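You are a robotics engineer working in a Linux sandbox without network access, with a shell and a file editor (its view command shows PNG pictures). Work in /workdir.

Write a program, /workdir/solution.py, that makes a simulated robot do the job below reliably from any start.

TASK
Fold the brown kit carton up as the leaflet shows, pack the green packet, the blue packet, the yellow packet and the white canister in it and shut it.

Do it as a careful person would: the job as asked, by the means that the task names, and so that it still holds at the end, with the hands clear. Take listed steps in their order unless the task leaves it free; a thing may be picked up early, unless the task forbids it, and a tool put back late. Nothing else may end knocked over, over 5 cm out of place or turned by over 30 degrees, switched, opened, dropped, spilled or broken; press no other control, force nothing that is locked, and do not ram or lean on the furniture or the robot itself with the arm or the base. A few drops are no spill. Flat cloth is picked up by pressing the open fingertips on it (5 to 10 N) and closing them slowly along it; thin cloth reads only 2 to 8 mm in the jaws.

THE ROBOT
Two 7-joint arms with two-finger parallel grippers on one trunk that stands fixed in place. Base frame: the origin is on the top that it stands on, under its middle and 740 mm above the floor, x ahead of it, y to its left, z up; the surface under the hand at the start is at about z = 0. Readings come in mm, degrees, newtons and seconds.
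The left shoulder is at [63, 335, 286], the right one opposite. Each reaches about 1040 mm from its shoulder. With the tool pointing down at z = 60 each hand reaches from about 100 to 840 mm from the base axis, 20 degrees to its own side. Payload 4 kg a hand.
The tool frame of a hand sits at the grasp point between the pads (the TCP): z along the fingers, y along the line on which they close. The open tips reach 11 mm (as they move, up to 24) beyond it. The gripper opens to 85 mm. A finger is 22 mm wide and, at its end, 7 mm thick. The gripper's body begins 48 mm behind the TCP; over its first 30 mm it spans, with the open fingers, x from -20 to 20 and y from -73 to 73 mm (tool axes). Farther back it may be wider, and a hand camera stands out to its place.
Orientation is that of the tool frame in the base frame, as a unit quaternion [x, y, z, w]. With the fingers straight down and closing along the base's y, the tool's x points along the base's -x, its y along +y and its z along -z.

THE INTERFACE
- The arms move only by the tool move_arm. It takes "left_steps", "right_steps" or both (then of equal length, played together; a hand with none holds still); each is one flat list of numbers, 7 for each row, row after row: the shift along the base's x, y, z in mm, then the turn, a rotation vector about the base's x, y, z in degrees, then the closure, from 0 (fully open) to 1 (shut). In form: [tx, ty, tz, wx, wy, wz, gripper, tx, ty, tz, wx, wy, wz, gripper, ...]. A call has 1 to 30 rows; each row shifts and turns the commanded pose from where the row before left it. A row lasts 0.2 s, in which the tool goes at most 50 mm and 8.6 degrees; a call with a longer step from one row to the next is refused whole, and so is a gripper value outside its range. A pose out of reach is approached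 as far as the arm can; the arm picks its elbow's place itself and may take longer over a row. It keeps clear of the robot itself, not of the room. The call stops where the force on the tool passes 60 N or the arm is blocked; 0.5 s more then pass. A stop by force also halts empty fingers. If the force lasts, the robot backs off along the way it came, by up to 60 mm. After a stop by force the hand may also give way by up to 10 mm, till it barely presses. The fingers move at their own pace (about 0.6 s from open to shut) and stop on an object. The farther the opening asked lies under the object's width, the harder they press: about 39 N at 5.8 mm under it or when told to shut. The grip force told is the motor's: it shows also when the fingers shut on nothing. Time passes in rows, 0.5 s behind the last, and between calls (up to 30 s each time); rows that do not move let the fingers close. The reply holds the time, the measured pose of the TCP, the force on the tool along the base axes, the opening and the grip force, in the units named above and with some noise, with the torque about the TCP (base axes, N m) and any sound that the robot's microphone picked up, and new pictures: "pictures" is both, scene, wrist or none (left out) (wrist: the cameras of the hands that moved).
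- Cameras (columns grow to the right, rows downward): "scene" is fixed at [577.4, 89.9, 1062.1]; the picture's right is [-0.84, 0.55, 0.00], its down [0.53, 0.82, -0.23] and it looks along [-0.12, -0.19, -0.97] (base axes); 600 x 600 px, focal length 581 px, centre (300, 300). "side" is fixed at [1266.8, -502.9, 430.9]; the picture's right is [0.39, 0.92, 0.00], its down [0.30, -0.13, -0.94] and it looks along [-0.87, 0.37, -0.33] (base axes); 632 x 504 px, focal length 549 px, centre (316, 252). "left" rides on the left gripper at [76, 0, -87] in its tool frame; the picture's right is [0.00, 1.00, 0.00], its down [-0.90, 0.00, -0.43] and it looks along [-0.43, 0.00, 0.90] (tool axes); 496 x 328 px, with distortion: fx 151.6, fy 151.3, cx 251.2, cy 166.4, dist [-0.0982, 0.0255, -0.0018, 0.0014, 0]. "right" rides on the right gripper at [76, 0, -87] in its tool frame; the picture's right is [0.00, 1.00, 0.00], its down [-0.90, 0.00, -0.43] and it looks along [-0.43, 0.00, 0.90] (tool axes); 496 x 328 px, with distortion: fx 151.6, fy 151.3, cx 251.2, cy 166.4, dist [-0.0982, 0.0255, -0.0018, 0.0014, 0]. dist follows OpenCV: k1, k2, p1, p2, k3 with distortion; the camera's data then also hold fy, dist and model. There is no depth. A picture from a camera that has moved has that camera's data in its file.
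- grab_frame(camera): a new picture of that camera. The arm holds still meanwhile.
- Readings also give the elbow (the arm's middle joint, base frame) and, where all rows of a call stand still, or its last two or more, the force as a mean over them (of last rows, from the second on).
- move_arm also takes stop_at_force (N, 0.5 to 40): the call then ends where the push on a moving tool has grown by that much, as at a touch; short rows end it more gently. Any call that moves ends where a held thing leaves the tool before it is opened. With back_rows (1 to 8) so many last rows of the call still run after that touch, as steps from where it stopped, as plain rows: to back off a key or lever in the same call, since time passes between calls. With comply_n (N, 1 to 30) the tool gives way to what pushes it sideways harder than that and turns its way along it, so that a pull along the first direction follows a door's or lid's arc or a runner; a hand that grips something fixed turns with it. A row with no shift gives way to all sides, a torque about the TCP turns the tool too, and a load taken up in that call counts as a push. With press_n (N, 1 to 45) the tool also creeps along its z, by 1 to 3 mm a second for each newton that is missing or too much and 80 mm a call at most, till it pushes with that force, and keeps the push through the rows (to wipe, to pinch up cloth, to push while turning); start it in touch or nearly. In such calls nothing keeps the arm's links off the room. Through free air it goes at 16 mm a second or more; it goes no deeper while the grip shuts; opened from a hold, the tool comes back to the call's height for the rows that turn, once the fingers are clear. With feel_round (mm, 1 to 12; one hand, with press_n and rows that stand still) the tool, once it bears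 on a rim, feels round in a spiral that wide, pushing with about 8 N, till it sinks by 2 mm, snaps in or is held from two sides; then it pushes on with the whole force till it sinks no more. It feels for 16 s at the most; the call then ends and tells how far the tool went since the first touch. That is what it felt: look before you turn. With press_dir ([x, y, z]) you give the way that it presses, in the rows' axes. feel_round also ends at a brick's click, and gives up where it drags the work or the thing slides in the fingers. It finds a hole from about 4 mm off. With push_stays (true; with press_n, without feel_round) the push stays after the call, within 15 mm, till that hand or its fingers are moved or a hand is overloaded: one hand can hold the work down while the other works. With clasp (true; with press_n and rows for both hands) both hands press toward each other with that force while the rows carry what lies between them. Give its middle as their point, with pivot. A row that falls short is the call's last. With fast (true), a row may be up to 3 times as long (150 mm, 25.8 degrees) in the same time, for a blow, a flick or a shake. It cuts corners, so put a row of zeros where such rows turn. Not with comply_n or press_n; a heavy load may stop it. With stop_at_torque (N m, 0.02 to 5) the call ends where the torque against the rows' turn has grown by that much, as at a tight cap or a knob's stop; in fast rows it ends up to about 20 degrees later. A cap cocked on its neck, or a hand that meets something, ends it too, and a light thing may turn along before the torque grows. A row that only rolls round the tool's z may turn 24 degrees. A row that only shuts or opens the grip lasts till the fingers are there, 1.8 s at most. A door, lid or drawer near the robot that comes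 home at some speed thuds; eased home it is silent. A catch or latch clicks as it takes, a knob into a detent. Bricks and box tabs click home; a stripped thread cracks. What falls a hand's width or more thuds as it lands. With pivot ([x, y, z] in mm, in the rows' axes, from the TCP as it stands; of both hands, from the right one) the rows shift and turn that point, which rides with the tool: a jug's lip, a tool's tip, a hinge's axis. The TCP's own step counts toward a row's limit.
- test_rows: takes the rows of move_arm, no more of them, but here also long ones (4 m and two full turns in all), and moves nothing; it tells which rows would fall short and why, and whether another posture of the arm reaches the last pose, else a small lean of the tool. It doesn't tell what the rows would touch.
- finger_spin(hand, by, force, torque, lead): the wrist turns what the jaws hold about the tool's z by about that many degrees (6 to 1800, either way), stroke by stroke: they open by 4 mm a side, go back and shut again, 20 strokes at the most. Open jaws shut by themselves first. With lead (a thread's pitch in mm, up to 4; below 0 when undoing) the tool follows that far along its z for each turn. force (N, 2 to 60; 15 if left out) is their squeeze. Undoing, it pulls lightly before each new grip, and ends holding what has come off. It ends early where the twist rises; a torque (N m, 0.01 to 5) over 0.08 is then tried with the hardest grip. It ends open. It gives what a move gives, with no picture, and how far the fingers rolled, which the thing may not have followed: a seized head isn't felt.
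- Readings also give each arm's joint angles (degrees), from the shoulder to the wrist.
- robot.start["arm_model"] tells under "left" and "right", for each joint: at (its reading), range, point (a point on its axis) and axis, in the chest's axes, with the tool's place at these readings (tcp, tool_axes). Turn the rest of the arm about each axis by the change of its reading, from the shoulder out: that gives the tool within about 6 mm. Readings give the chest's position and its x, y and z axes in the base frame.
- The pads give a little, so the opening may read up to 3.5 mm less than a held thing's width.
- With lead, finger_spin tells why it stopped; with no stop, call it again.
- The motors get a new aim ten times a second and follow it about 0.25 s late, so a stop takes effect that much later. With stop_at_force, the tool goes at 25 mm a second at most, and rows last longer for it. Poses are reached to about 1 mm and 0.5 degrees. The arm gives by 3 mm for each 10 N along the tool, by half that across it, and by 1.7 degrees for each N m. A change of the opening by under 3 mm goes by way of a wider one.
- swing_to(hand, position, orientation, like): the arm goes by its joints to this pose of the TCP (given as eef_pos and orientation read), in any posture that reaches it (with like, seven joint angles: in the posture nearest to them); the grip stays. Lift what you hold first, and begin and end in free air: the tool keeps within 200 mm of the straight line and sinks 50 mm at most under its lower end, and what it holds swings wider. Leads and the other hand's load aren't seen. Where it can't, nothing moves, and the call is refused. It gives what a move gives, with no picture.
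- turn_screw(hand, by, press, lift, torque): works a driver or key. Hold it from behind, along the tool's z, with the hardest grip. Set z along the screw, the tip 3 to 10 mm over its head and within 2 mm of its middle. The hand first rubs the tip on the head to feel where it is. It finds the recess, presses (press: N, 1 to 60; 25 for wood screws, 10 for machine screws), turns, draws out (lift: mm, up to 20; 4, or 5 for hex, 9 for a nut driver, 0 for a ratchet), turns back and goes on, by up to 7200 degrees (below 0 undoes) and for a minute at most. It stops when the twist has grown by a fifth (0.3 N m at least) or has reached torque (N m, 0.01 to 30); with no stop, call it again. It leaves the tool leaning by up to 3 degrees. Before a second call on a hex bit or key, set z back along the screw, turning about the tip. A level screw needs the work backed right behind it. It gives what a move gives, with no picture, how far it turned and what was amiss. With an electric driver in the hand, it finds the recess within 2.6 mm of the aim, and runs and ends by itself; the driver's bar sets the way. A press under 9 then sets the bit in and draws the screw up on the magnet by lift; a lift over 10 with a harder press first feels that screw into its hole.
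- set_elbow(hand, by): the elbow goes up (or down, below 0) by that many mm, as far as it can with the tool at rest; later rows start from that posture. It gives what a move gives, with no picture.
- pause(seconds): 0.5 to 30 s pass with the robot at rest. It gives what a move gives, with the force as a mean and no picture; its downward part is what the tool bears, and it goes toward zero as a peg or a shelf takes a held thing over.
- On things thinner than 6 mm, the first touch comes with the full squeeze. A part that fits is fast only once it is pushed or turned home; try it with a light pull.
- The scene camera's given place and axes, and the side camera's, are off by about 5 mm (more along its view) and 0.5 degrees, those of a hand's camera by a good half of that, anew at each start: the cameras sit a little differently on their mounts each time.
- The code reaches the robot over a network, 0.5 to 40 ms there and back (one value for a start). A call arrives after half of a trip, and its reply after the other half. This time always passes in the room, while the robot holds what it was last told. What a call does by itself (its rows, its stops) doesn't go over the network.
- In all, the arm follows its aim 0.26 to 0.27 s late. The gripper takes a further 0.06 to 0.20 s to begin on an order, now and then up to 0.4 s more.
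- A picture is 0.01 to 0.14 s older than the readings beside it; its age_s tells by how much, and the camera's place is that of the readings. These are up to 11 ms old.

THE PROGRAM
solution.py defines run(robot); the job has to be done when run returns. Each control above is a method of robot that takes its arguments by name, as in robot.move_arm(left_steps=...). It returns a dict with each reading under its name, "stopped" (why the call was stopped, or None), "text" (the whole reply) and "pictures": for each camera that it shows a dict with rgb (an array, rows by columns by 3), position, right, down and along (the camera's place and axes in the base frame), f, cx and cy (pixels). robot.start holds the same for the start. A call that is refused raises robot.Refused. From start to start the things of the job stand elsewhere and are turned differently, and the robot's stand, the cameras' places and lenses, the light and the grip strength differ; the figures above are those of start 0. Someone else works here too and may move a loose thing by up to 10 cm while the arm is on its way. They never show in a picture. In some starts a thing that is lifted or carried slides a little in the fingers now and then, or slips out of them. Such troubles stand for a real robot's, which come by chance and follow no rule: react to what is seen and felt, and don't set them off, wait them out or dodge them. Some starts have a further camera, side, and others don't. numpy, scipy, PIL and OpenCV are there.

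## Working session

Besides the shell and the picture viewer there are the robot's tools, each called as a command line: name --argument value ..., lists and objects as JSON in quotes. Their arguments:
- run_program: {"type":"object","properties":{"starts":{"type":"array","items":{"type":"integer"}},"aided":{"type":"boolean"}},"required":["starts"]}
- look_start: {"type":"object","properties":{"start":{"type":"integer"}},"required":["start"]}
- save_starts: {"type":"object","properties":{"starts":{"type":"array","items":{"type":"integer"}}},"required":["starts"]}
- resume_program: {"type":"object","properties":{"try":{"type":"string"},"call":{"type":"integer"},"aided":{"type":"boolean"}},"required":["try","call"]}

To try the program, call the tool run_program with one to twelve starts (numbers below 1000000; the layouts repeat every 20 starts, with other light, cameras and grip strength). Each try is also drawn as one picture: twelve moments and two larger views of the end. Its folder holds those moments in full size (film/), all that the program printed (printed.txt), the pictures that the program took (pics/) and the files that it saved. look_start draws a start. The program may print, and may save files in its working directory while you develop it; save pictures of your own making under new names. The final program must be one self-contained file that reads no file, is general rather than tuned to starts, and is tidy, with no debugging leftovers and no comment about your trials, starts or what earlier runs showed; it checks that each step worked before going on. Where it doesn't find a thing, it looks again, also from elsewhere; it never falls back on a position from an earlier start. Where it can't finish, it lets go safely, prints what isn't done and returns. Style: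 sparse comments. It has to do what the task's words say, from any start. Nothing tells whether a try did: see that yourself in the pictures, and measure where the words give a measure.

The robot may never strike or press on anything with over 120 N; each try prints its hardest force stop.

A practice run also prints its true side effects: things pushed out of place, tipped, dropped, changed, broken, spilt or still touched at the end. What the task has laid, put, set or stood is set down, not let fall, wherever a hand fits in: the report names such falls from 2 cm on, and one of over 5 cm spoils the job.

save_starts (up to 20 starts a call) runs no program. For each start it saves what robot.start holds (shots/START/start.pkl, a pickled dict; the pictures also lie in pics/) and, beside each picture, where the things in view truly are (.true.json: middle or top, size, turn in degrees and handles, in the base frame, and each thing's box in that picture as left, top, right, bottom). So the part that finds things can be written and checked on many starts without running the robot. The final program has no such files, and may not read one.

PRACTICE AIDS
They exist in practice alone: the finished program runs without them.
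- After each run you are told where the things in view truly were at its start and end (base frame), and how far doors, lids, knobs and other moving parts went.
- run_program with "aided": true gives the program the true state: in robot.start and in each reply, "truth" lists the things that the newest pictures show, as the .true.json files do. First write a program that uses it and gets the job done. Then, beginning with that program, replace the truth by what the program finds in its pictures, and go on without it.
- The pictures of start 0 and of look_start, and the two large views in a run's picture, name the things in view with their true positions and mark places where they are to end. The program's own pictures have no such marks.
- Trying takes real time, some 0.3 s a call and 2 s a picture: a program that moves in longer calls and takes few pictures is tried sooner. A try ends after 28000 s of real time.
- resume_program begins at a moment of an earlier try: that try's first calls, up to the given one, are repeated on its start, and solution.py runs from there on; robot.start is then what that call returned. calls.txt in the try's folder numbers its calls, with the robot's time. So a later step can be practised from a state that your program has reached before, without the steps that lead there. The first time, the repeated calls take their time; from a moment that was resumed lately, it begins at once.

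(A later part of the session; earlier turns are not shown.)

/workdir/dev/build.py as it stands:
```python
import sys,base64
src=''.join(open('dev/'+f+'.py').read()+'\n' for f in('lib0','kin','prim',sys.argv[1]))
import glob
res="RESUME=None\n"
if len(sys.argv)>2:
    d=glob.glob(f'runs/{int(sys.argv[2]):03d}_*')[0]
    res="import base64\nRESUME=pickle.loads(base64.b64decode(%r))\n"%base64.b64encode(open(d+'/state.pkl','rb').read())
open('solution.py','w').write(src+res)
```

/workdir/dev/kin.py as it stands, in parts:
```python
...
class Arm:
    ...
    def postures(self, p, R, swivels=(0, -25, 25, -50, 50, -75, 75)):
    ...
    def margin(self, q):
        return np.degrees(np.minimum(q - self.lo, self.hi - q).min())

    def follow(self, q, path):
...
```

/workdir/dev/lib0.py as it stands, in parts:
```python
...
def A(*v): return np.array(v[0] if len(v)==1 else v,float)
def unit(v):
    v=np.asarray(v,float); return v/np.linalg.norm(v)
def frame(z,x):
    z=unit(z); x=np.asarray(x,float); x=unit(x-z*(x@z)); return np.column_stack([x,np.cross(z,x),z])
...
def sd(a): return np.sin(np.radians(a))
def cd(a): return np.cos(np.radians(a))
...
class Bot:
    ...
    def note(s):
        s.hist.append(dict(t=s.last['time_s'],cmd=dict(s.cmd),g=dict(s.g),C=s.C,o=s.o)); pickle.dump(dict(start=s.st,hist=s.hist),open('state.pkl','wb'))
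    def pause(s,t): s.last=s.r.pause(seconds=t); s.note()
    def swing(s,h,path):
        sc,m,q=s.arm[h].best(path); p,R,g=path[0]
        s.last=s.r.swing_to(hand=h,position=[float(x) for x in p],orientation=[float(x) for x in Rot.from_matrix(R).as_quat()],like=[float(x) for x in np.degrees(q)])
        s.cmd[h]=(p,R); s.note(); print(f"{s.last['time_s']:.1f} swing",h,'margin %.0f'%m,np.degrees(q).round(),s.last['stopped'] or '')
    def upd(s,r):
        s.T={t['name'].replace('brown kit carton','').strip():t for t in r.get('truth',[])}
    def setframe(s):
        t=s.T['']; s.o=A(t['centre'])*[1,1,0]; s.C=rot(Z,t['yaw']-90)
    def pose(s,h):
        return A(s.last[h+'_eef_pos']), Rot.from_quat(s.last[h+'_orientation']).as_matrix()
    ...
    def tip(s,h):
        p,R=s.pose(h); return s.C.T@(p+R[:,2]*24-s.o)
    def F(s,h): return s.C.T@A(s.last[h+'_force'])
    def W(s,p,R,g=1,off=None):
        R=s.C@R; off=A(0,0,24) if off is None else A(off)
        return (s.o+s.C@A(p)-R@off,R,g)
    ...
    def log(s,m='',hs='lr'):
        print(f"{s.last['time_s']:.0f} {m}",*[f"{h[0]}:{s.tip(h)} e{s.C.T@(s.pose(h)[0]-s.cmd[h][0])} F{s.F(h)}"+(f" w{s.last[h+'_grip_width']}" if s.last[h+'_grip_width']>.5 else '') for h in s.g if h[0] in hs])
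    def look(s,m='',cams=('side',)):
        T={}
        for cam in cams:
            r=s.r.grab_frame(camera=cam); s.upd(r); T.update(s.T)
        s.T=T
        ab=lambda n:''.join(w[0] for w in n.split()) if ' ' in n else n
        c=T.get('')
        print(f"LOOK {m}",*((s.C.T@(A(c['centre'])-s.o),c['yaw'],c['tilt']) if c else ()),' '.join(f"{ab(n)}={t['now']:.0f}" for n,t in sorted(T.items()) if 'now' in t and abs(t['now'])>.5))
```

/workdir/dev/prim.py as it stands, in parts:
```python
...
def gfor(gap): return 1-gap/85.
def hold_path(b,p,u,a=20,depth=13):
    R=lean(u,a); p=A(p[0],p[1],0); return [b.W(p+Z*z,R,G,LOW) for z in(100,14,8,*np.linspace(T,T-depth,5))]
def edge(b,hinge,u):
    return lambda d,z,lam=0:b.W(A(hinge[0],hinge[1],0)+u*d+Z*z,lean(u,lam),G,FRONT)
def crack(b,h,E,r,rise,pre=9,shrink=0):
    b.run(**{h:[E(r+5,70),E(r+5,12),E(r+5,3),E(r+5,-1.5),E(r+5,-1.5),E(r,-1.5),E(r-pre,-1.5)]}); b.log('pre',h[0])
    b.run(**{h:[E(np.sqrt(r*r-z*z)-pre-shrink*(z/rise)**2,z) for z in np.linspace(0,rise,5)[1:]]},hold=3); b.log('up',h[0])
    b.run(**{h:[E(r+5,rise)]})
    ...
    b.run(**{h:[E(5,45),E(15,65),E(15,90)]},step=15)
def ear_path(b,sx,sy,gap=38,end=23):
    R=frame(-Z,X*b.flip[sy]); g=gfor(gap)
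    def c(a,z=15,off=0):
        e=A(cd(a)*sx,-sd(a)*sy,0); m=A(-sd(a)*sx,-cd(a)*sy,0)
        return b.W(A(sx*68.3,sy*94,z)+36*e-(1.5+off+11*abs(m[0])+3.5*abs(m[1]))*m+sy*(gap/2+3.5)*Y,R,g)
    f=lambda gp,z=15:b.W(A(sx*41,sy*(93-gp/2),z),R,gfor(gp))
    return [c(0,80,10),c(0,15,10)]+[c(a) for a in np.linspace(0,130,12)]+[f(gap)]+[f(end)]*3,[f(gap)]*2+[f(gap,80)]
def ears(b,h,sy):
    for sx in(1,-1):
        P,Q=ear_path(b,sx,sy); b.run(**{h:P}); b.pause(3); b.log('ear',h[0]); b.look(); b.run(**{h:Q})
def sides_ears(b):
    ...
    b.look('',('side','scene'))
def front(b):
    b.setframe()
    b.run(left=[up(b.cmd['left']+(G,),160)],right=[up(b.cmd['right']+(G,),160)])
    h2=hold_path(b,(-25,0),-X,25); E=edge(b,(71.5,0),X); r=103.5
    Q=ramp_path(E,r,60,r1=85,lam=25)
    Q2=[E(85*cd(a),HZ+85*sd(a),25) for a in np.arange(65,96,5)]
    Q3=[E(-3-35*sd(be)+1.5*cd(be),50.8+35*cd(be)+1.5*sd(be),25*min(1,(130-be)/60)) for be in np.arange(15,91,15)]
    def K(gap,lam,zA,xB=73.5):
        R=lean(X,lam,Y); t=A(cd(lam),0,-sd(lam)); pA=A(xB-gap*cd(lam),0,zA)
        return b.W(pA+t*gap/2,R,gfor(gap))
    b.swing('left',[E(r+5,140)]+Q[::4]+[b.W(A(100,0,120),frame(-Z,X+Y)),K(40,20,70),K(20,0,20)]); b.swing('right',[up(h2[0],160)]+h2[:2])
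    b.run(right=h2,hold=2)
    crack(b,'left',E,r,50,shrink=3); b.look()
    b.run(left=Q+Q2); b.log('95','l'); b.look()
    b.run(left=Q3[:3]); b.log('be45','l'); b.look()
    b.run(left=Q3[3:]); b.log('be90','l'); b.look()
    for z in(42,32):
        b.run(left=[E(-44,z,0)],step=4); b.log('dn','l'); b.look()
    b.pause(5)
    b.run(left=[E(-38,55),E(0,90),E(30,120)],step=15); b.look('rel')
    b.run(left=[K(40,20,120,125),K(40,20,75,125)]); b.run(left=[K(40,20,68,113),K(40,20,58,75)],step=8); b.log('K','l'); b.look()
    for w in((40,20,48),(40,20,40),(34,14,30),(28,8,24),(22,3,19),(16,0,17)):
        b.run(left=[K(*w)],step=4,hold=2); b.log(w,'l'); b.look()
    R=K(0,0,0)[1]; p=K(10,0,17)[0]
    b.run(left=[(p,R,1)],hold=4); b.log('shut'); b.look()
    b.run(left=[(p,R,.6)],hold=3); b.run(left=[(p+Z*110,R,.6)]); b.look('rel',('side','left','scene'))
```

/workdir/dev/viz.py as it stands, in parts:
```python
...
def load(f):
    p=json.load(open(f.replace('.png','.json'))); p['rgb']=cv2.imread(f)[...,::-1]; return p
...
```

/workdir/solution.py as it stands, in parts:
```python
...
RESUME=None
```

```bash
cd /workdir; cat > dev/e5.py <<'E'
def run(robot):
    b=Bot(robot); b.setframe()
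    def trial(h,name,hinge,u,r,pre,z0,lamf=lambda z:0):
        b.look('',('scene',)); b.setframe()
        E=edge(b,hinge,u)
        b.run(**{h:[E(r+6,70),E(r+6,12),E(r+6,3),E(r+6,z0),E(r+6,z0),E(r,z0),E(r-pre,z0)]},hold=2)
        def rep():
            T={t['name'][17:]:t for t in b.r.grab_frame(camera='side')['truth']+b.r.grab_frame(camera=h)['truth']}
            th=T[name]['now']; p,R=b.pose(h); c=b.C.T@(p+R@A(FRONT)-b.o); F=b.F(h); zf=c[2]-HZ
            d=(r-zf*sd(th))/cd(th); hh=zf*cd(th)-d*sd(th)+1.5; lam=np.degrees(np.arcsin(-(b.C.T@R[:,2])@u))
            return f"{th:.0f}:h{hh:.1f},d{(c[:2]-hinge)@u[:2]-d:.1f},F{F@u:.0f}/{F[2]:.0f}"
        out=[rep()]
        for z in(2,5,9,13,None,17,21,25,29):
            if z is None: b.pause(3)
            else: b.run(**{h:[E(np.sqrt(r*r-z*z)-pre,z,lamf(z))]},hold=2)
            out.append(rep())
        print(name,pre,z0,' '.join(out))
        b.run(**{h:[E(r+6,29),E(r+6,90)]})
    hp=hold_path(b,(0,-45),-Y)
    b.swing('left',[edge(b,(0,91.5),Y)(54,180),edge(b,(0,91.5),Y)(54,0)]+hold_path(b,(0,45),Y)[:2]); b.swing('right',[edge(b,(0,-91.5),-Y)(54,180)]+hp[:2])
    b.run(right=hp,hold=2)
    trial('left','right side',A(0,91.5),Y,49.2,7,-.5)
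    b.run(left=hold_path(b,(0,45),Y),hold=2); b.run(right=hp[1::-1])
    trial('right','left side',A(0,-91.5),-Y,49.2,7,-1.5)
    b.run(right=hold_path(b,(-200,-20),-Y),hold=2); b.run(left=hold_path(b,(0,45),Y)[1::-1])
    trial('left','right lid wing',A(-200,87),Y,39.5,5,-.5)
    b.run(left=hold_path(b,(-200,20),Y),hold=2); b.run(right=hold_path(b,(-200,-20),-Y)[1::-1])
    trial('right','left lid wing',A(-200,-87),-Y,39.5,7,-.5,lambda z:-np.degrees(np.arcsin(z/39.5))*.5)
E
python3 dev/build.py e5
```

```text
(no output)
```

run_program --starts '[18]' --aided true

```text
start 18: the program ran to its end; ended at 106 s after 137 calls; force stops 0; side effects: kit carton lid is still touched; picture: runs/022_start18/film.png
truly, at the start (base frame, mm): brown kit carton middle [407.0, -48.0, 2.0], turned 129.0 degrees; green packet middle [557.0, -217.0, 9.0], turned 176.0 degrees; brown kit carton inside top [405.0, -49.0, 3.0], turned 129.0 degrees; blue packet middle [603.0, -136.0, 9.0], turned -126.0 degrees; yellow packet middle [189.0, 29.0, 9.0], turned -33.0 degrees; white canister middle [191.0, 183.0, 9.0], turned 89.0 degrees; brown kit carton left back ear middle [405.0, -198.0, 2.0], turned to 0.0 degrees (shut 90.0, open 0.0); brown kit carton left side middle [480.0, -138.0, 2.0], turned to 0.0 degrees (shut 90.0, open 0.0); brown kit carton left lid wing middle [325.0, -249.0, 2.0], turned to 0.0 degrees (shut 90.0, open 0.0); brown kit carton right front ear middle [410.0, 104.0, 2.0], turned to -0.0 degrees (shut 90.0, open 0.0); brown kit carton left front ear middle [555.0, -77.0, 2.0], turned to -0.0 degrees (shut 90.0, open 0.0); brown kit carton back wall middle [332.0, -108.0, 2.0], turned to -0.0 degrees (shut 90.0, open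 0.0); brown kit carton inner wall middle [525.0, 48.0, 2.0], turned to -0.0 degrees (shut 90.0, open 0.0); brown kit carton wall top middle [503.0, 30.0, 2.0], turned to -0.0 degrees (shut 90.0, open 0.0); brown kit carton front wall middle [482.0, 13.0, 2.0], turned to -0.0 degrees (shut 90.0, open 0.0); brown kit carton right side middle [334.0, 43.0, 2.0], turned to 0.0 degrees (shut 90.0, open 0.0)
truly, at the end (base frame, mm): brown kit carton middle [409.0, -46.0, 2.0], turned 130.0 degrees; green packet middle [557.0, -217.0, 9.0], turned 176.0 degrees; brown kit carton inside top [407.0, -47.0, 3.0], turned 130.0 degrees; blue packet middle [603.0, -136.0, 9.0], turned -126.0 degrees; yellow packet middle [189.0, 29.0, 9.0], turned -33.0 degrees; white canister middle [191.0, 183.0, 9.0], turned 89.0 degrees; brown kit carton lid middle [265.0, -167.0, 1.0], turned to 0.1 degrees (shut 90.0, open 0.0); brown kit carton lid flap middle [199.0, -222.0, 2.0], turned to 0.3 degrees (shut 90.0, open 0.0); brown kit carton right lid wing middle [195.0, -88.0, 2.0], turned to 0.3 degrees (shut 90.0, open 0.0); brown kit carton back wall middle [335.0, -108.0, 2.0], turned to -0.1 degrees (shut 90.0, open 0.0); brown kit carton left lid wing middle [329.0, -248.0, 9.0], turned to 23.3 degrees (shut 90.0, open 0.0); brown kit carton right back ear middle [261.0, -19.0, 2.0], turned to 0.1 degrees (shut 90.0, open 0.0); brown kit carton left back ear middle [409.0, -196.0, 7.0], turned to 0.1 degrees (shut 90.0, open 0.0); brown kit carton right side middle [334.0, 43.0, 2.0], turned to 0.4 degrees (shut 90.0, open 0.0); brown kit carton left side middle [483.0, -135.0, 7.0], turned to 12.8 degrees (shut 90.0, open 0.0); carton leaflet middle [439.0, -549.0, 133.0],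 turned 152.0 degrees
truly, parts that move: brown kit carton left back ear turns from 90 (shut) to 0 (open) degrees: 0 at the start, 0 to 0.1 on the way, 0.1 at the end; brown kit carton left side turns from 90 (shut) to 0 (open) degrees: 0 at the start, 0 to 35.7 on the way, 12.8 at the end; brown kit carton left lid wing turns from 90 (shut) to 0 (open) degrees: 0 at the start, 0 to 51.9 on the way, 23.3 at the end; brown kit carton right front ear turns from 90 (shut) to 0 (open) degrees: -0 at the start, -0 to -0 on the way, -0 at the end; brown kit carton left front ear turns from 90 (shut) to 0 (open) degrees: -0 at the start, -0 to -0 on the way, 0 at the end; brown kit carton back wall turns from 90 (shut) to 0 (open) degrees: -0 at the start, -0.1 to 0.1 on the way, -0.1 at the end; brown kit carton inner wall turns from 90 (shut) to 0 (open) degrees: -0 at the start, -0 to -0 on the way, -0 at the end; brown kit carton wall top turns from 90 (shut) to 0 (open) degrees: -0 at the start, -0 to -0 on the way, -0 at the end
2.4 swing left margin 23 [ -5.  33. -75. 110.  36.  65. 147.] 
13.8 swing right margin 44 [ 20.  28.   0.  90.   0.  62. -71.] 
LOOK  [0. 0. 2.] 129.0 0 
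right side 7 -0.5 -0:h-0.2,d-0.6,F10/7 0:h-0.4,d-1.4,F8/-1 3:h-0.4,d-1.7,F9/-0 8:h-0.2,d-2.0,F8/-1 12:h0.1,d-2.0,F8/-1 12:h0.3,d-2.3,F8/-2 15:h1.7,d-2.8,F9/-1 0:h21.7,d-10.9,F-0/0 0:h25.2,d-13.1,F1/1 0:h29.8,d-17.0,F-0/-0
LOOK  [ 1.7 -2.7  2. ] 129.0 0 
left side 7 -1.5 0:h-0.2,d-0.7,F7/3 2:h-0.3,d-0.5,F8/-1 5:h-0.2,d-0.9,F8/-1 10:h-0.3,d-1.0,F8/-2 13:h0.9,d-0.9,F8/-3 13:h0.9,d-1.0,F7/-1 18:h1.0,d-1.0,F10/-0 23:h1.1,d-1.1,F11/0 30:h0.7,d-1.4,F10/0 36:h0.8,d-1.4,F9/2
LOOK  [0. 0. 2.] 129.0 0 
right lid wing 5 -0.5 0:h-0.3,d0.3,F9/4 0:h-0.4,d0.3,F8/-1 4:h-0.1,d0.3,F6/-0 9:h-0.3,d-0.0,F8/-2 13:h2.3,d-0.2,F8/-1 13:h2.4,d-0.3,F8/-2 0:h17.5,d-8.4,F0/-0 0:h20.8,d-10.7,F1/0 0:h23.9,d-13.8,F0/-0 0:h28.6,d-17.1,F0/-1
LOOK  [0. 0. 2.] 129.0 0 ls=13
left lid wing 7 -0.5 1:h-0.2,d1.7,F17/0 5:h-0.2,d1.4,F17/-1 8:h-0.0,d1.1,F17/0 14:h-0.2,d1.0,F16/-0 21:h0.2,d0.8,F17/3 21:h0.2,d0.8,F16/3 27:h0.5,d0.8,F17/4 35:h0.6,d0.9,F16/7 43:h0.5,d0.5,F15/8 52:h1.4,d1.0,F13/11
```

```bash
cd /workdir; python3 - <<'E'
p=open('dev/prim.py').read()
a=p.index("def crack("); b=p.index("def ear_path(")
p=p[:a]+'''def load(b,h,E,u,r,force):
    d=r-force/1.6+2
    b.run(**{h:[E(r+10,12),E(r+10,3),E(r+9,-1),E(r+6,-1),E(r,-1),E(d,-1)]},hold=2)
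    for _ in range(4):
        f=b.F(h)@u
        if abs(f-force)<1.8: break
        d-=np.clip((force-f)/1.6,-6,6); b.run(**{h:[E(d,-1)]},hold=2)
    b.log('pre %.1f'%(r-d),h[0]); return r-d
def crack(b,h,E,u,r,rise,force,shrink=0):
    b.run(**{h:[E(r+10,70)]})
    for _ in range(3):
        pre=load(b,h,E,u,r,force)
        b.run(**{h:[E(np.sqrt(r*r-z*z)-pre-shrink*(z/rise)**2,z) for z in np.linspace(0,rise,7)[1:]]},hold=2); b.log('up',h[0]); f=b.F(h)@u
        b.run(**{h:[E(r+8,rise)]})
        if f>3: break
    return pre-force/1.6
def ramp_path(E,r,a1,pre=8,lam=20,r1=None):
    p=[E(r+10,12),E(r+10,3),E(r+6,-.5),E(r,-.5),E(r-pre,-.5),E(r-pre,-.5)]
    for a in np.arange(0,a1+.1,3 if r>80 else 5)[1:]:
        z=r*sd(a); l=min(lam,.8*np.degrees(np.arcsin(min(1,z/22))))
        rr=r-pre-(0 if r1 is None else max(0,(a-25)/(a1-25))*(r-pre-r1))
        p.append(E(rr*cd(a),rr*sd(a)-.5,l))
    return p
def fold(b,h,hinge,u,r,a1,dwell=0,lam=20):
    b.refit(); E=edge(b,hinge,u); crack(b,h,E,u,r,r*.46,15); b.refit(); b.look()
    rr=r-14; F=ramp_path(E,r,60,6,lam,rr)
    F+=[E(rr*cd(a)+1.5*sd(a),HZ+rr*sd(a)-1.5*cd(a),lam*min(1,(170-a)/60)) for a in np.linspace(70,a1,9)]
    b.run(**{h:F},hold=2); b.log('fold',h[0]); b.look()
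    if dwell: b.pause(dwell)
    b.run(**{h:[E(5,45),E(15,65),E(15,90)]},step=15)
'''+p[b:]
p=p.replace("depth=13","depth=17").replace("T-depth,5)","T-depth,7)").replace("        P,Q=ear_path","        b.refit(); P,Q=ear_path").replace("crack(b,'left',E,r,50,shrink=3); b.look()","crack(b,'left',E,X,r,50,11,shrink=3); b.look()")
p=p.replace("def front(b):\n    b.setframe()","def front(b):\n    b.refit()").replace("; b.setframe()\n    ears","\n    ears")
p=p.replace("    b.run(left=Q+Q2)","    b.run(left=Q+Q2)")
open('dev/prim.py','w').write(p)
s=open('dev/lib0.py').read()
s=s.replace("    def pose(s,h):","""    def refit(s):
        for cam in('side','scene','left','right'):
            s.upd(s.r.grab_frame(camera=cam))
            if '' in s.T: return s.setframe()
    def pose(s,h):""")
open('dev/lib0.py','w').write(s)
E
python3 dev/build.py e4
```

```text
(no output)
```

run_program --starts '[18]' --aided true

```text
start 18: the program ran to its end; ended at 218 s after 111 calls; force stops 1, the hardest at 60 N; side effects: kit carton is still touched; picture: runs/023_start18/film.png
truly, at the start (base frame, mm): brown kit carton middle [407.0, -48.0, 2.0], turned 129.0 degrees; green packet middle [557.0, -217.0, 9.0], turned 176.0 degrees; brown kit carton inside top [405.0, -49.0, 3.0], turned 129.0 degrees; blue packet middle [603.0, -136.0, 9.0], turned -126.0 degrees; yellow packet middle [189.0, 29.0, 9.0], turned -33.0 degrees; white canister middle [191.0, 183.0, 9.0], turned 89.0 degrees; brown kit carton left back ear middle [405.0, -198.0, 2.0], turned to 0.0 degrees (shut 90.0, open 0.0); brown kit carton left side middle [480.0, -138.0, 2.0], turned to 0.0 degrees (shut 90.0, open 0.0); brown kit carton left lid wing middle [325.0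, -249.0, 2.0], turned to 0.0 degrees (shut 90.0, open 0.0); brown kit carton right front ear middle [410.0, 104.0, 2.0], turned to -0.0 degrees (shut 90.0, open 0.0); brown kit carton left front ear middle [555.0, -77.0, 2.0], turned to -0.0 degrees (shut 90.0, open 0.0); brown kit carton back wall middle [332.0, -108.0, 2.0], turned to -0.0 degrees (shut 90.0, open 0.0); brown kit carton inner wall middle [525.0, 48.0, 2.0], turned to -0.0 degrees (shut 90.0, open 0.0); brown kit carton wall top middle [503.0, 30.0, 2.0], turned to -0.0 degrees (shut 90.0, open 0.0); brown kit carton front wall middle [482.0, 13.0, 2.0], turned to -0.0 degrees (shut 90.0, open 0.0); brown kit carton right side middle [334.0, 43.0, 2.0], turned to 0.0 degrees (shut 90.0, open 0.0)
truly, at the end (base frame, mm): brown kit carton middle [449.0, -65.0, 2.0], turned 131.0 degrees; green packet middle [557.0, -217.0, 9.0], turned 176.0 degrees; brown kit carton inside top [448.0, -66.0, 3.0], turned 131.0 degrees; blue packet middle [603.0, -136.0, 9.0], turned -126.0 degrees; yellow packet middle [189.0, 29.0, 9.0], turned -33.0 degrees; white canister middle [191.0, 183.0, 9.0], turned 89.0 degrees; brown kit carton back wall middle [377.0, -128.0, 2.0], turned to 1.0 degrees (shut 90.0, open 0.0); brown kit carton inner wall middle [491.0, -28.0, 60.0], turned to 34.5 degrees (shut 90.0, open 0.0); brown kit carton left side middle [511.0, -135.0, 26.0], turned to 85.2 degrees (shut 90.0, open 0.0); brown kit carton wall top middle [510.0, -11.0, 52.0], turned to 55.9 degrees (shut 90.0, open 0.0); brown kit carton right side middle [384.0, 9.0, 25.0], turned to 73.1 degrees (shut 90.0, open 0.0); brown kit carton front wall middle [507.0, -13.0, 26.0], turned to 74.8 degrees (shut 90.0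, open 0.0); brown kit carton left front ear middle [543.0, -68.0, 29.0], turned to 88.1 degrees (shut 90.0, open 0.0); brown kit carton left back ear middle [440.0, -200.0, 25.0], turned to -5.1 degrees (shut 90.0, open 0.0); brown kit carton right back ear middle [312.0, -55.0, 25.0], turned to 1.5 degrees (shut 90.0, open 0.0); brown kit carton right front ear middle [450.0, 79.0, 23.0], turned to -18.0 degrees (shut 90.0, open 0.0)
truly, parts that move: brown kit carton left back ear turns from 90 (shut) to 0 (open) degrees: 0 at the start, -19.3 to 0.2 on the way, -5.1 at the end; brown kit carton left side turns from 90 (shut) to 0 (open) degrees: 0 at the start, 0 to 143.1 on the way, 85.2 at the end; brown kit carton left lid wing turns from 90 (shut) to 0 (open) degrees: 0 at the start, 0 to 0 on the way, 0 at the end; brown kit carton right front ear turns from 90 (shut) to 0 (open) degrees: -0 at the start, -27.9 to -0 on the way, -18 at the end; brown kit carton left front ear turns from 90 (shut) to 0 (open) degrees: -0 at the start, -19.4 to 152.5 on the way, 88.1 at the end; brown kit carton back wall turns from 90 (shut) to 0 (open) degrees: -0 at the start, -0 to 1.1 on the way, 1 at the end; brown kit carton inner wall turns from 90 (shut) to 0 (open) degrees: -0 at the start, -0.6 to 62.5 on the way, 34.5 at the end; brown kit carton wall top turns from 90 (shut) to 0 (open) degrees: -0 at the start, -0.9 to 95.7 on the way, 55.9 at the end
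[170.2   1.3  50.7] e[3.1 1.5 0.7] F[ 4.  -0.9  0.1]
LOOK  [0. 0. 1.] 131.0 0 fw=3 iw=-1 lbe=-5 lfe=88 ls=85 rbe=2 rfe=-13 rs=85 wt=-1
181 95 l:[74.6 -0.6 81.8] e[ 0.5 -0.5  0.2] F[2.8 0.6 1.4]
LOOK  [ 0.8 -0.7  2. ] 131.0 0 fw=77 iw=12 lbe=-5 lfe=88 ls=85 rbe=2 rfe=-20 rs=74 wt=32
183 be45 l:[56.2 -0.9 71.9] e[ 1.4 -0.8 -0. ] F[ 2.9 -0.2  2.4]
LOOK  [ 0.8 -0.7  2. ] 131.0 0 bw=1 fw=80 iw=12 lbe=-5 lfe=88 ls=85 rbe=2 rfe=-20 rs=73 wt=54
184 be90 l:[44.9 -1.5 53.6] e[ 0.7 -1.4  4.5] F[2.5 2.1 9.1]
LOOK  [ 0.8 -0.7  2. ] 131.0 0 bw=1 fw=81 iw=11 lbe=-5 lfe=89 ls=90 rbe=2 rfe=-20 rs=73 wt=94
186 dn l:[39.3 -2.4 49. ] e[ 0.7 -2.1  7. ] F[ 3.4 -1.  12.3]
LOOK  [ 0.8 -0.7  2. ] 131.0 0 bw=1 fw=82 iw=13 lbe=-5 lfe=89 ls=90 rbe=2 rfe=-20 rs=73 wt=93
187 dn l:[36.3 -3.3 37.8] e[-2.1 -3.   5.8] F[-2.  -0.4 10.1]
LOOK  [ 0.8 -0.7  2. ] 131.0 0 bw=1 fw=84 iw=57 lbe=-5 lfe=89 ls=90 rbe=2 rfe=-21 rs=72 wt=76
LOOK rel [1.4 0.1 1. ] 131.0 0 bw=1 fw=69 iw=31 lbe=-5 lfe=88 ls=85 rbe=2 rfe=-19 rs=76 wt=51
201 K l:[63.1  0.4 57.8] e[6.5 0.5 6.8] F[ 6.5  5.5 13.2] w41.1
LOOK  [ 2.2 -0.6  1. ] 131.0 0 bw=1 fw=70 iw=28 lbe=-5 lfe=94 ls=85 rbe=2 rfe=-19 rs=76 wt=76
203 (40, 20, 48) l:[61.7 -0.6 45.5] e[ 6.7 -0.5  4.5] F[7.8 0.6 5.7] w44.8
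LOOK  [ 2.2 -0.6  2. ] 131.0 0 bw=1 fw=82 iw=25 lbe=-5 lfe=104 ls=88 rbe=2 rfe=-19 rs=72 wt=76
205 (40, 20, 40) l:[59.1 -0.8 36.5] e[ 4.3 -0.6  3.4] F[ 4.1 -0.1  6.9] w44.8
LOOK  [ 2.2 -0.6  2. ] 131.0 1 bw=1 fw=88 iw=39 lbe=-5 lfe=92 ls=88 rbe=2 rfe=-19 rs=70 wt=77
207 (34, 14, 30) l:[62.1 -1.  31. ] e[ 5.  -0.8  5.1] F[6.5 0.6 7.3] w40.7
LOOK  [ 2.2 -0.6  2. ] 131.0 1 bw=1 fw=91 iw=46 lbe=-5 lfe=93 ls=89 rbe=2 rfe=-19 rs=68 wt=90
209 (28, 8, 24) l:[66.5 -0.8 26.2] e[ 6.8 -0.6  4.2] F[7.9 1.5 5.8] w38.7
LOOK  [ 2.2 -0.6  2. ] 131.0 1 bw=1 fw=91 iw=62 lbe=-5 lfe=92 ls=90 rbe=2 rfe=-19 rs=67 wt=94
210 (22, 3, 19) l:[68.1 -0.7 26.3] e[ 5.7 -0.6  7.9] F[ 6.   4.1 13.4] w39.7
LOOK  [ 2.2 -0.6  2. ] 131.0 1 bw=1 fw=91 iw=62 lbe=-5 lfe=92 ls=90 rbe=2 rfe=-19 rs=68 wt=95
211 (16, 0, 17) l:[69.  -1.  26.6] e[ 3.7 -0.8  9.6] F[ 3.8  4.2 15.9] w40.5
LOOK  [ 2.2 -0.6  2. ] 131.0 1 bw=1 fw=91 iw=62 lbe=-5 lfe=92 ls=90 rbe=2 rfe=-19 rs=68 wt=95
213 shut l:[69.3 -1.  26.3] e[ 1.  -0.8  9.3] F[ 1.8  4.5 15.9] w40.9 r:[-14.   -1.1   7.4] e[ 0.8 -0.9 16.5] F[-7.2  1.5 35.5]
LOOK  [ 2.2 -0.6  2. ] 131.0 1 bw=1 fw=90 iw=62 lbe=-5 lfe=92 ls=90 rbe=2 rfe=-19 rs=69 wt=96
LOOK rel [ 2.2 -0.6  2. ] 131.0 0 bw=1 fw=75 iw=34 lbe=-5 lfe=88 ls=85 rbe=2 rfe=-18 rs=73 wt=56
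```

```bash
cd /workdir; head -36 runs/023*/printed.txt; python3 -c "
import sys; sys.path.insert(0,'tmp'); from zs import zs
zs(23,'side',[480,-40,50],80,[-11,-8,-6,-5,-3,-1])"
```

```text
16.3 swing left margin 8 [  66.   14.   25.  112.   -7.   55. -167.] 
27.8 swing right margin 23 [ 20.  28.   0.  90.   0.  62. -71.] 
32 hold r:[ -0.7 -33.6   5.9] e[-0.7  1.1 16.1] F[-8.6  1.3 33.2]
37 pre 10.7 l:[ -1.  151.7   0.1] e[-1.  10.2  1.1] F[ 0.2 14.9 12. ]
39 up l:[ -0.6 145.1  20.4] e[-0.6  9.  -2.2] F[ 0.7 10.4  1.3]
LOOK  [0. 0. 2.] 129.0 0 rs=6
48 fold l:[ 0.3 75.  20.9] e[0.3 3.1 3.1] F[1.1 8.6 9.6]
LOOK  [0. 0. 1.] 129.0 0 rbe=-24 rfe=-24 rs=145
LOOK  [0. 0. 2.] 129.0 0 rbe=-13 rfe=-13 rs=87
70 pre 10.4 r:[   0.2 -151.6    0.5] e[ 0.1 -9.9  1.5] F[  0.8 -14.8  -0.6]
72 up r:[   0.  -144.3   26.7] e[-0.1 -8.1  4.1] F[  0.1 -12.2   3.9]
LOOK  [0. 0. 1.] 129.0 0 ls=11 rbe=-13 rfe=-13 rs=87
81 fold r:[  0.3 -75.6  22.8] e[ 0.2 -3.8  5. ] F[-1.1 -7.1  6.4]
LOOK  [0. 0. 1.] 129.0 0 lbe=-15 lfe=-15 ls=142 rbe=-13 rfe=-13 rs=87
LOOK  [ 0.8 -0.6  1. ] 129.0 0 lbe=-7 lfe=-7 ls=85 rbe=-13 rfe=-13 rs=87
105 ear r:[ 40.6 -81.4  16.3] e[-0.5  0.2  1.3] F[ 0.3 -2.   1.4] w23.3
LOOK  [-0.6 -0.8  1. ] 129.0 0 lbe=-7 lfe=152 ls=90 rbe=-13 rfe=-13 rs=87
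115 ear r:[-40.2 -81.9  15.1] e[ 0.9 -0.4  0.1] F[ 0.2 -0.3 -0.9] w23.8
LOOK  [ 0.8 -0.6  1. ] 130.0 0 lbe=-5 lfe=88 ls=90 rbe=-13 rfe=-13 rs=87
134 ear l:[40.9 80.9 14.6] e[-0.2 -0.5 -0.4] F[ 1.1 -0.  -0.1] w23.0
LOOK  [1.4 0.1 1. ] 130.0 0 lbe=-5 lfe=88 ls=85 rbe=-10 rfe=-10 rs=92
  STOP stopped in row 20 (right hand): the force on the tool passed
144 ear l:[-53.5  79.2  17.7] e[-1.1  0.   0.1] F[-1.   1.   0.6] w22.9
LOOK  [  9.7 -21.2   2. ] 132.0 0 lbe=-5 lfe=88 ls=85 rbe=2 rfe=-10 rs=117
LOOK  [ 14.4 -34.2   2. ] 131.0 0 lbe=-5 lfe=88 ls=85 rbe=2 rfe=-10 rs=87
151.1 swing left margin 32 [ 39.  47.  25.  65. -19.  72. -56.] 
156.6 swing right margin 14 [  31.   14.    0.  123.  -14.   19. -158.] 
164 pre 4.9 l:[192.2  -0.2  -1.5] e[10.5 -0.1 -0.5] F[12.4 -3.1 -4.1]
166 up l:[166.5   1.1  50.5] e[1.2 1.2 0.5] F[-0.2 -1.6  0.1]
170 pre 3.3 l:[192.1   0.4   0.1] e[8.9 0.6 1.1] F[12.1 -2.1 -3.6]
172 up l:[170.2   1.3  50.7] e[3.1 1.5 0.7] F[ 4.  -0.9  0.1]
LOOK  [0. 0. 1.] 131.0 0 fw=3 iw=-1 lbe=-5 lfe=88 ls=85 rbe=2 rfe=-13 rs=85 wt=-1
181 95 l:[74.6 -0.6 81.8] e[ 0.5 -0.5  0.2] F[2.8 0.6 1.4]
LOOK  [ 0.8 -0.7  2. ] 131.0 0 fw=77 iw=12 lbe=-5 lfe=88 ls=85 rbe=2 rfe=-20 rs=74 wt=32
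183 be45 l:[56.2 -0.9 71.9] e[ 1.4 -0.8 -0. ] F[ 2.9 -0.2  2.4]
LOOK  [ 0.8 -0.7  2. ] 131.0 0 bw=1 fw=80 iw=12 lbe=-5 lfe=88 ls=85 rbe=2 rfe=-20 rs=73 wt=54
```

View /workdir/tmp/m.png

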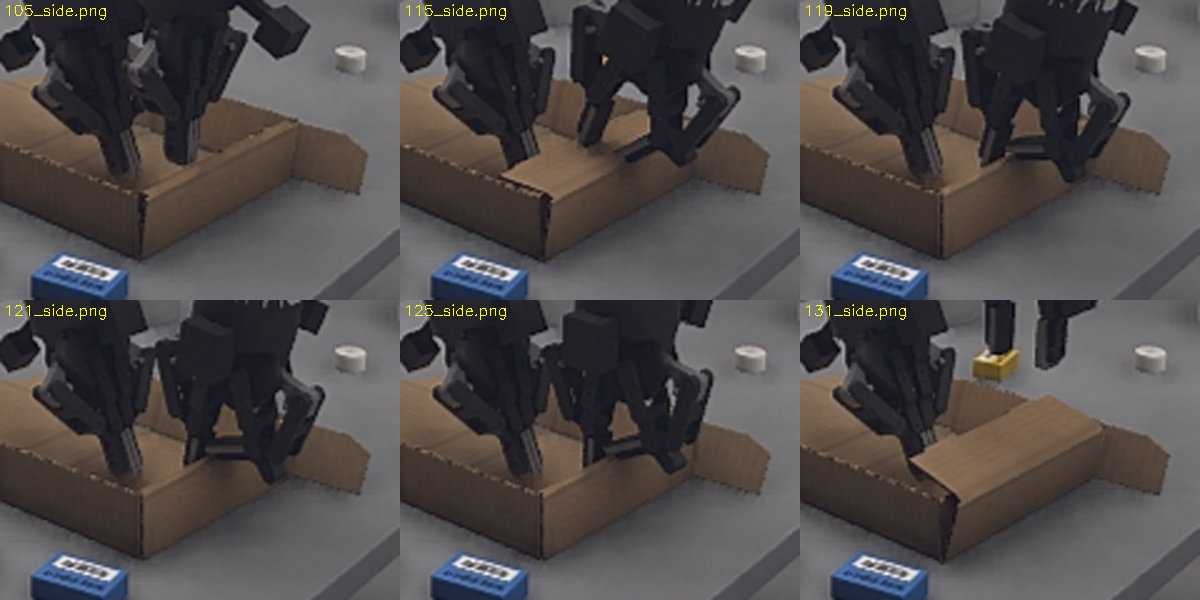

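```bash
cd /workdir; python3 - <<'E'
s=open('dev/lib0.py').read()
s=s.replace("    def upd(s,r):",'''    def prep(s,h,variants,z=150):
        p,R=s.cmd[h]
        if p[2]<z: s.run(**{h:[(A(p[0],p[1],z+24),R,s.g[h])]})
        q0=np.radians(s.last[h+'_joint angles']); found=[]
        for i,path in enumerate(variants):
            p,R,g=path[0]; path=[(A(p[0],p[1],max(p[2],z+24)),R,g)]+path
            for q in s.arm[h].postures(*path[0][:2]):
                qs=s.arm[h].follow(q,path)
                if qs:
                    m=min(s.arm[h].margin(x) for x in qs)
                    found.append((min(m,28)-.12*abs(np.degrees(q[2]))-np.degrees(np.abs(q-q0).max())/60,m,q,i,path[0]))
        sc,m,q,i,(p,R,g)=max(found,key=lambda f:f[0])
        s.last=s.r.swing_to(hand=h,position=[float(x) for x in p],orientation=[float(x) for x in Rot.from_matrix(R).as_quat()],like=[float(x) for x in np.degrees(q)])
        s.cmd[h]=(p,R); s.note()
        if m<20 or s.last['stopped']: print(f"{s.last['time_s']:.1f} swing",h,i,'margin %.0f'%m,np.degrees(q).round(),s.last['stopped'] or '')
        return i
    def upd(s,r):''')
s=s.replace("""f"{h[0]}:{s.tip(h)} e{s.C.T@(s.pose(h)[0]-s.cmd[h][0])} F{s.F(h)}\"""","""f"{h[0]}:{s.tip(h)} F{s.F(h).round()}\"""")
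s=s.replace("if 'now' in t and abs(t['now'])>.5))","if 'now' in t and abs(t['now']-s.seen.get(n,0))>1.5)); s.seen.update({n:t['now'] for n,t in T.items() if 'now' in t and abs(t['now']-s.seen.get(n,0))>1.5})")
s=s.replace("s.T={}\n","s.T={}; s.seen={}\n",1)
s=s.replace("""*((s.C.T@(A(c['centre'])-s.o),c['yaw'],c['tilt']) if c else ())""","""*(((s.C.T@(A(c['centre'])-s.o)).round(),c['yaw'],c['tilt']) if c else ())""")
open('dev/lib0.py','w').write(s)
E
cat > dev/prim.py <<'E'
G=1; T=3.1; HZ=1.6
def lean(u,a,x=None):
    u=unit(u); return frame(-Z*cd(a)-u*sd(a),u if x is None else x)
def gfor(gap): return 1-gap/85.
def hold_path(b,p,u,a=20,depth=17,f=1):
    R=lean(u,a,u*f); p=A(p[0],p[1],0); return [b.W(p+Z*z,R,G,[11*f,0,24]) for z in(100,100,14,8,*np.linspace(T,T-depth,7))]
def hold(b,h,p,u,a=20):
    V=[hold_path(b,p,u,a,f=f) for f in(1,)]
    P=V[b.prep(h,[v[:3:2] for v in V])]; b.run(**{h:P},hold=2); b.lift[h]=P[2::-1]
def unhold(b,h): b.run(**{h:b.lift[h]})
def edge(b,hinge,u,f=1):
    return lambda d,z,lam=0:b.W(A(hinge[0],hinge[1],0)+u*d+Z*z,lean(u,lam,u*f),G,[-11*f,0,24])
def load(b,h,E,u,r,force):
    d=r-force/1.6+2
    b.run(**{h:[E(r+10,12),E(r+10,3),E(r+9,-1),E(r+6,-1),E(r,-1),E(d,-1)]},hold=2)
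    for _ in range(4):
        f=b.F(h)@u
        if abs(f-force)<1.8: break
        d-=np.clip((force-f)/1.6,-6,6); b.run(**{h:[E(d,-1)]},hold=2)
    return r-d
def crack(b,h,E,u,r,rise,force,shrink=0):
    b.run(**{h:[E(r+10,70)]})
    for _ in range(3):
        pre=load(b,h,E,u,r,force)
        b.run(**{h:[E(np.sqrt(r*r-z*z)-pre-shrink*(z/rise)**2,z) for z in np.linspace(0,rise,7)[1:]]},hold=2); b.log('up %.1f'%pre,h[0]); f=b.F(h)@u
        b.run(**{h:[E(r+8,rise)]})
        if f>3: break
    return pre-force/1.6
def ramp_path(E,r,a1,pre=8,lam=20,r1=None):
    p=[E(r+10,12),E(r+10,3),E(r+6,-.5),E(r,-.5),E(r-pre,-.5),E(r-pre,-.5)]
    for a in np.arange(0,a1+.1,3 if r>80 else 5)[1:]:
        z=r*sd(a); l=min(lam,.8*np.degrees(np.arcsin(min(1,z/22))))
        rr=r-pre-(0 if r1 is None else max(0,(a-25)/(a1-25))*(r-pre-r1))
        p.append(E(rr*cd(a),rr*sd(a)-.5,l))
    return p
def fold(b,h,hinge,u,r,a1,dwell=0,lam=20):
    b.refit(); rr=r-14 if r>45 else r-10
    def path(E): return ramp_path(E,r,60,6,lam,rr)+[E(rr*cd(a)+1.5*sd(a),HZ+rr*sd(a)-1.5*cd(a),lam*np.clip((160-a)/60,0,1)) for a in np.linspace(70,a1,9)]
    V=[edge(b,hinge,u,f) for f in(1,)]
    E=V[b.prep(h,[path(E)[::4] for E in V])]
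    crack(b,h,E,u,r,r*.46,15); b.refit()
    b.run(**{h:path(E)},hold=2); b.log('fold',h[0]); b.look()
    if dwell: b.pause(dwell)
    b.run(**{h:[E(-5,35),E(10,60),E(15,90)]},step=15)
def ear_path(b,sx,sy,f,gap=38,end=23):
    R=frame(-Z,X*f); g=gfor(gap)
    def c(a,z=15):
        e=A(cd(a)*sx,-sd(a)*sy,0); m=A(-sd(a)*sx,-cd(a)*sy,0)
        return b.W(A(sx*68.3,sy*94,z)+34*e-(1.5+11*abs(m[0])+3.5*abs(m[1]))*m+sy*(gap/2+3.5)*Y,R,g)
    k=lambda gp,z=15:b.W(A(sx*41,sy*(93-gp/2),z),R,gfor(gp))
    return [c(-32,80)]*2+[c(-32)]*2+[c(a) for a in np.linspace(-20,130,13)]+[k(gap)]+[k(end)]*3,[k(gap)]*3+[k(gap,80)]
def ears(b,h,sy):
    for sx in(1,-1):
        b.refit(); V=[ear_path(b,sx,sy,f) for f in(1,-1)]
        P,Q=V[b.prep(h,[v[0][::4] for v in V],100)]; b.run(**{h:P}); b.pause(3); b.log('ear',h[0]); b.look(); b.run(**{h:Q})
def sides_ears(b):
    hold(b,'right',(0,-45),-Y)
    fold(b,'left',(0,91.5),Y,49.2,149,10)
    hold(b,'left',(0,45),Y); unhold(b,'right')
    fold(b,'right',(0,-91.5),-Y,49.2,149,10); b.look('',('side','scene'))
    ears(b,'right',-1)
    hold(b,'right',(0,-45),-Y); unhold(b,'left')
    ears(b,'left',1)
    unhold(b,'right')
    b.look('',('side','scene'))
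def front(b,h='left',o='right'):
    b.refit(); E=edge(b,(71.5,0),X); r=103.5
    Q=ramp_path(E,r,60,r1=85,lam=25)
    Q2=[E(85*cd(a),HZ+85*sd(a),25) for a in np.arange(65,96,5)]
    Q3=[E(-3-35*sd(be)+1.5*cd(be),50.8+35*cd(be)+1.5*sd(be),25*min(1,(130-be)/60)) for be in np.arange(15,91,15)]
    b.prep(h,[Q[::4]+Q3[::2]]); hold(b,o,(-25,0),-X,25)
    crack(b,h,E,X,r,50,11,shrink=3); b.refit()
    b.run(**{h:Q+Q2}); b.log('95','l'); b.look()
    b.run(**{h:Q3[:3]}); b.log('be45','l'); b.look()
    b.run(**{h:Q3[3:]}); b.log('be90','l'); b.look()
    for z in(40,30):
        b.run(**{h:[E(-44,z,0)]},step=4); b.log('dn','l'); b.look()
    b.pause(5)
    b.run(**{h:[E(-38,55),E(0,90),E(30,120)]},step=15); b.look('rel',('side','scene'))
def lock(b,h='left'):
    b.refit()
    def K(gap,lam,zA,xA,f):
        R=lean(X,lam,Y*f); t=A(cd(lam),0,-sd(lam))
        return b.W(A(xA,0,zA)+t*gap/2,R,gfor(gap))
    f=(1,-1)[b.prep(h,[[K(55,20,90,75,f),K(55,20,55,38,f),K(20,0,20,60,f)] for f in(1,-1)])]
    b.run(**{h:[K(55,20,90,80,f)]*2}); b.run(**{h:[K(55,20,70,72,f),K(55,20,56,38,f)]},step=8); b.log('K','l'); b.look()
    for gap,lam,z in((55,20,50),(40,20,48),(40,20,40),(34,14,30),(28,8,24),(22,3,19),(16,0,17)):
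        b.run(**{h:[K(gap,lam,z,max(37,73.5-gap*cd(lam)),f)]},step=4,hold=2); b.log((gap,lam,z),'l'); b.look()
    p,R,g=K(10,0,17,63.3,f)
    b.run(**{h:[(p,R,1)]},hold=4); b.log('shut'); b.look()
    b.run(**{h:[(p,R,.6)]},hold=3); b.run(**{h:[(p+Z*110,R,.6)]}); b.look('rel',('side','left','scene'))
E
sed -i 's/s.seen={}$/s.seen={}; s.lift={}/' dev/lib0.py
cat > dev/e4.py <<'E'
def run(robot):
    b=Bot(robot)
    if not RESUME: b.setframe(); sides_ears(b)
    front(b); lock(b)
E
python3 dev/build.py e4
```

```text
(no output)
```

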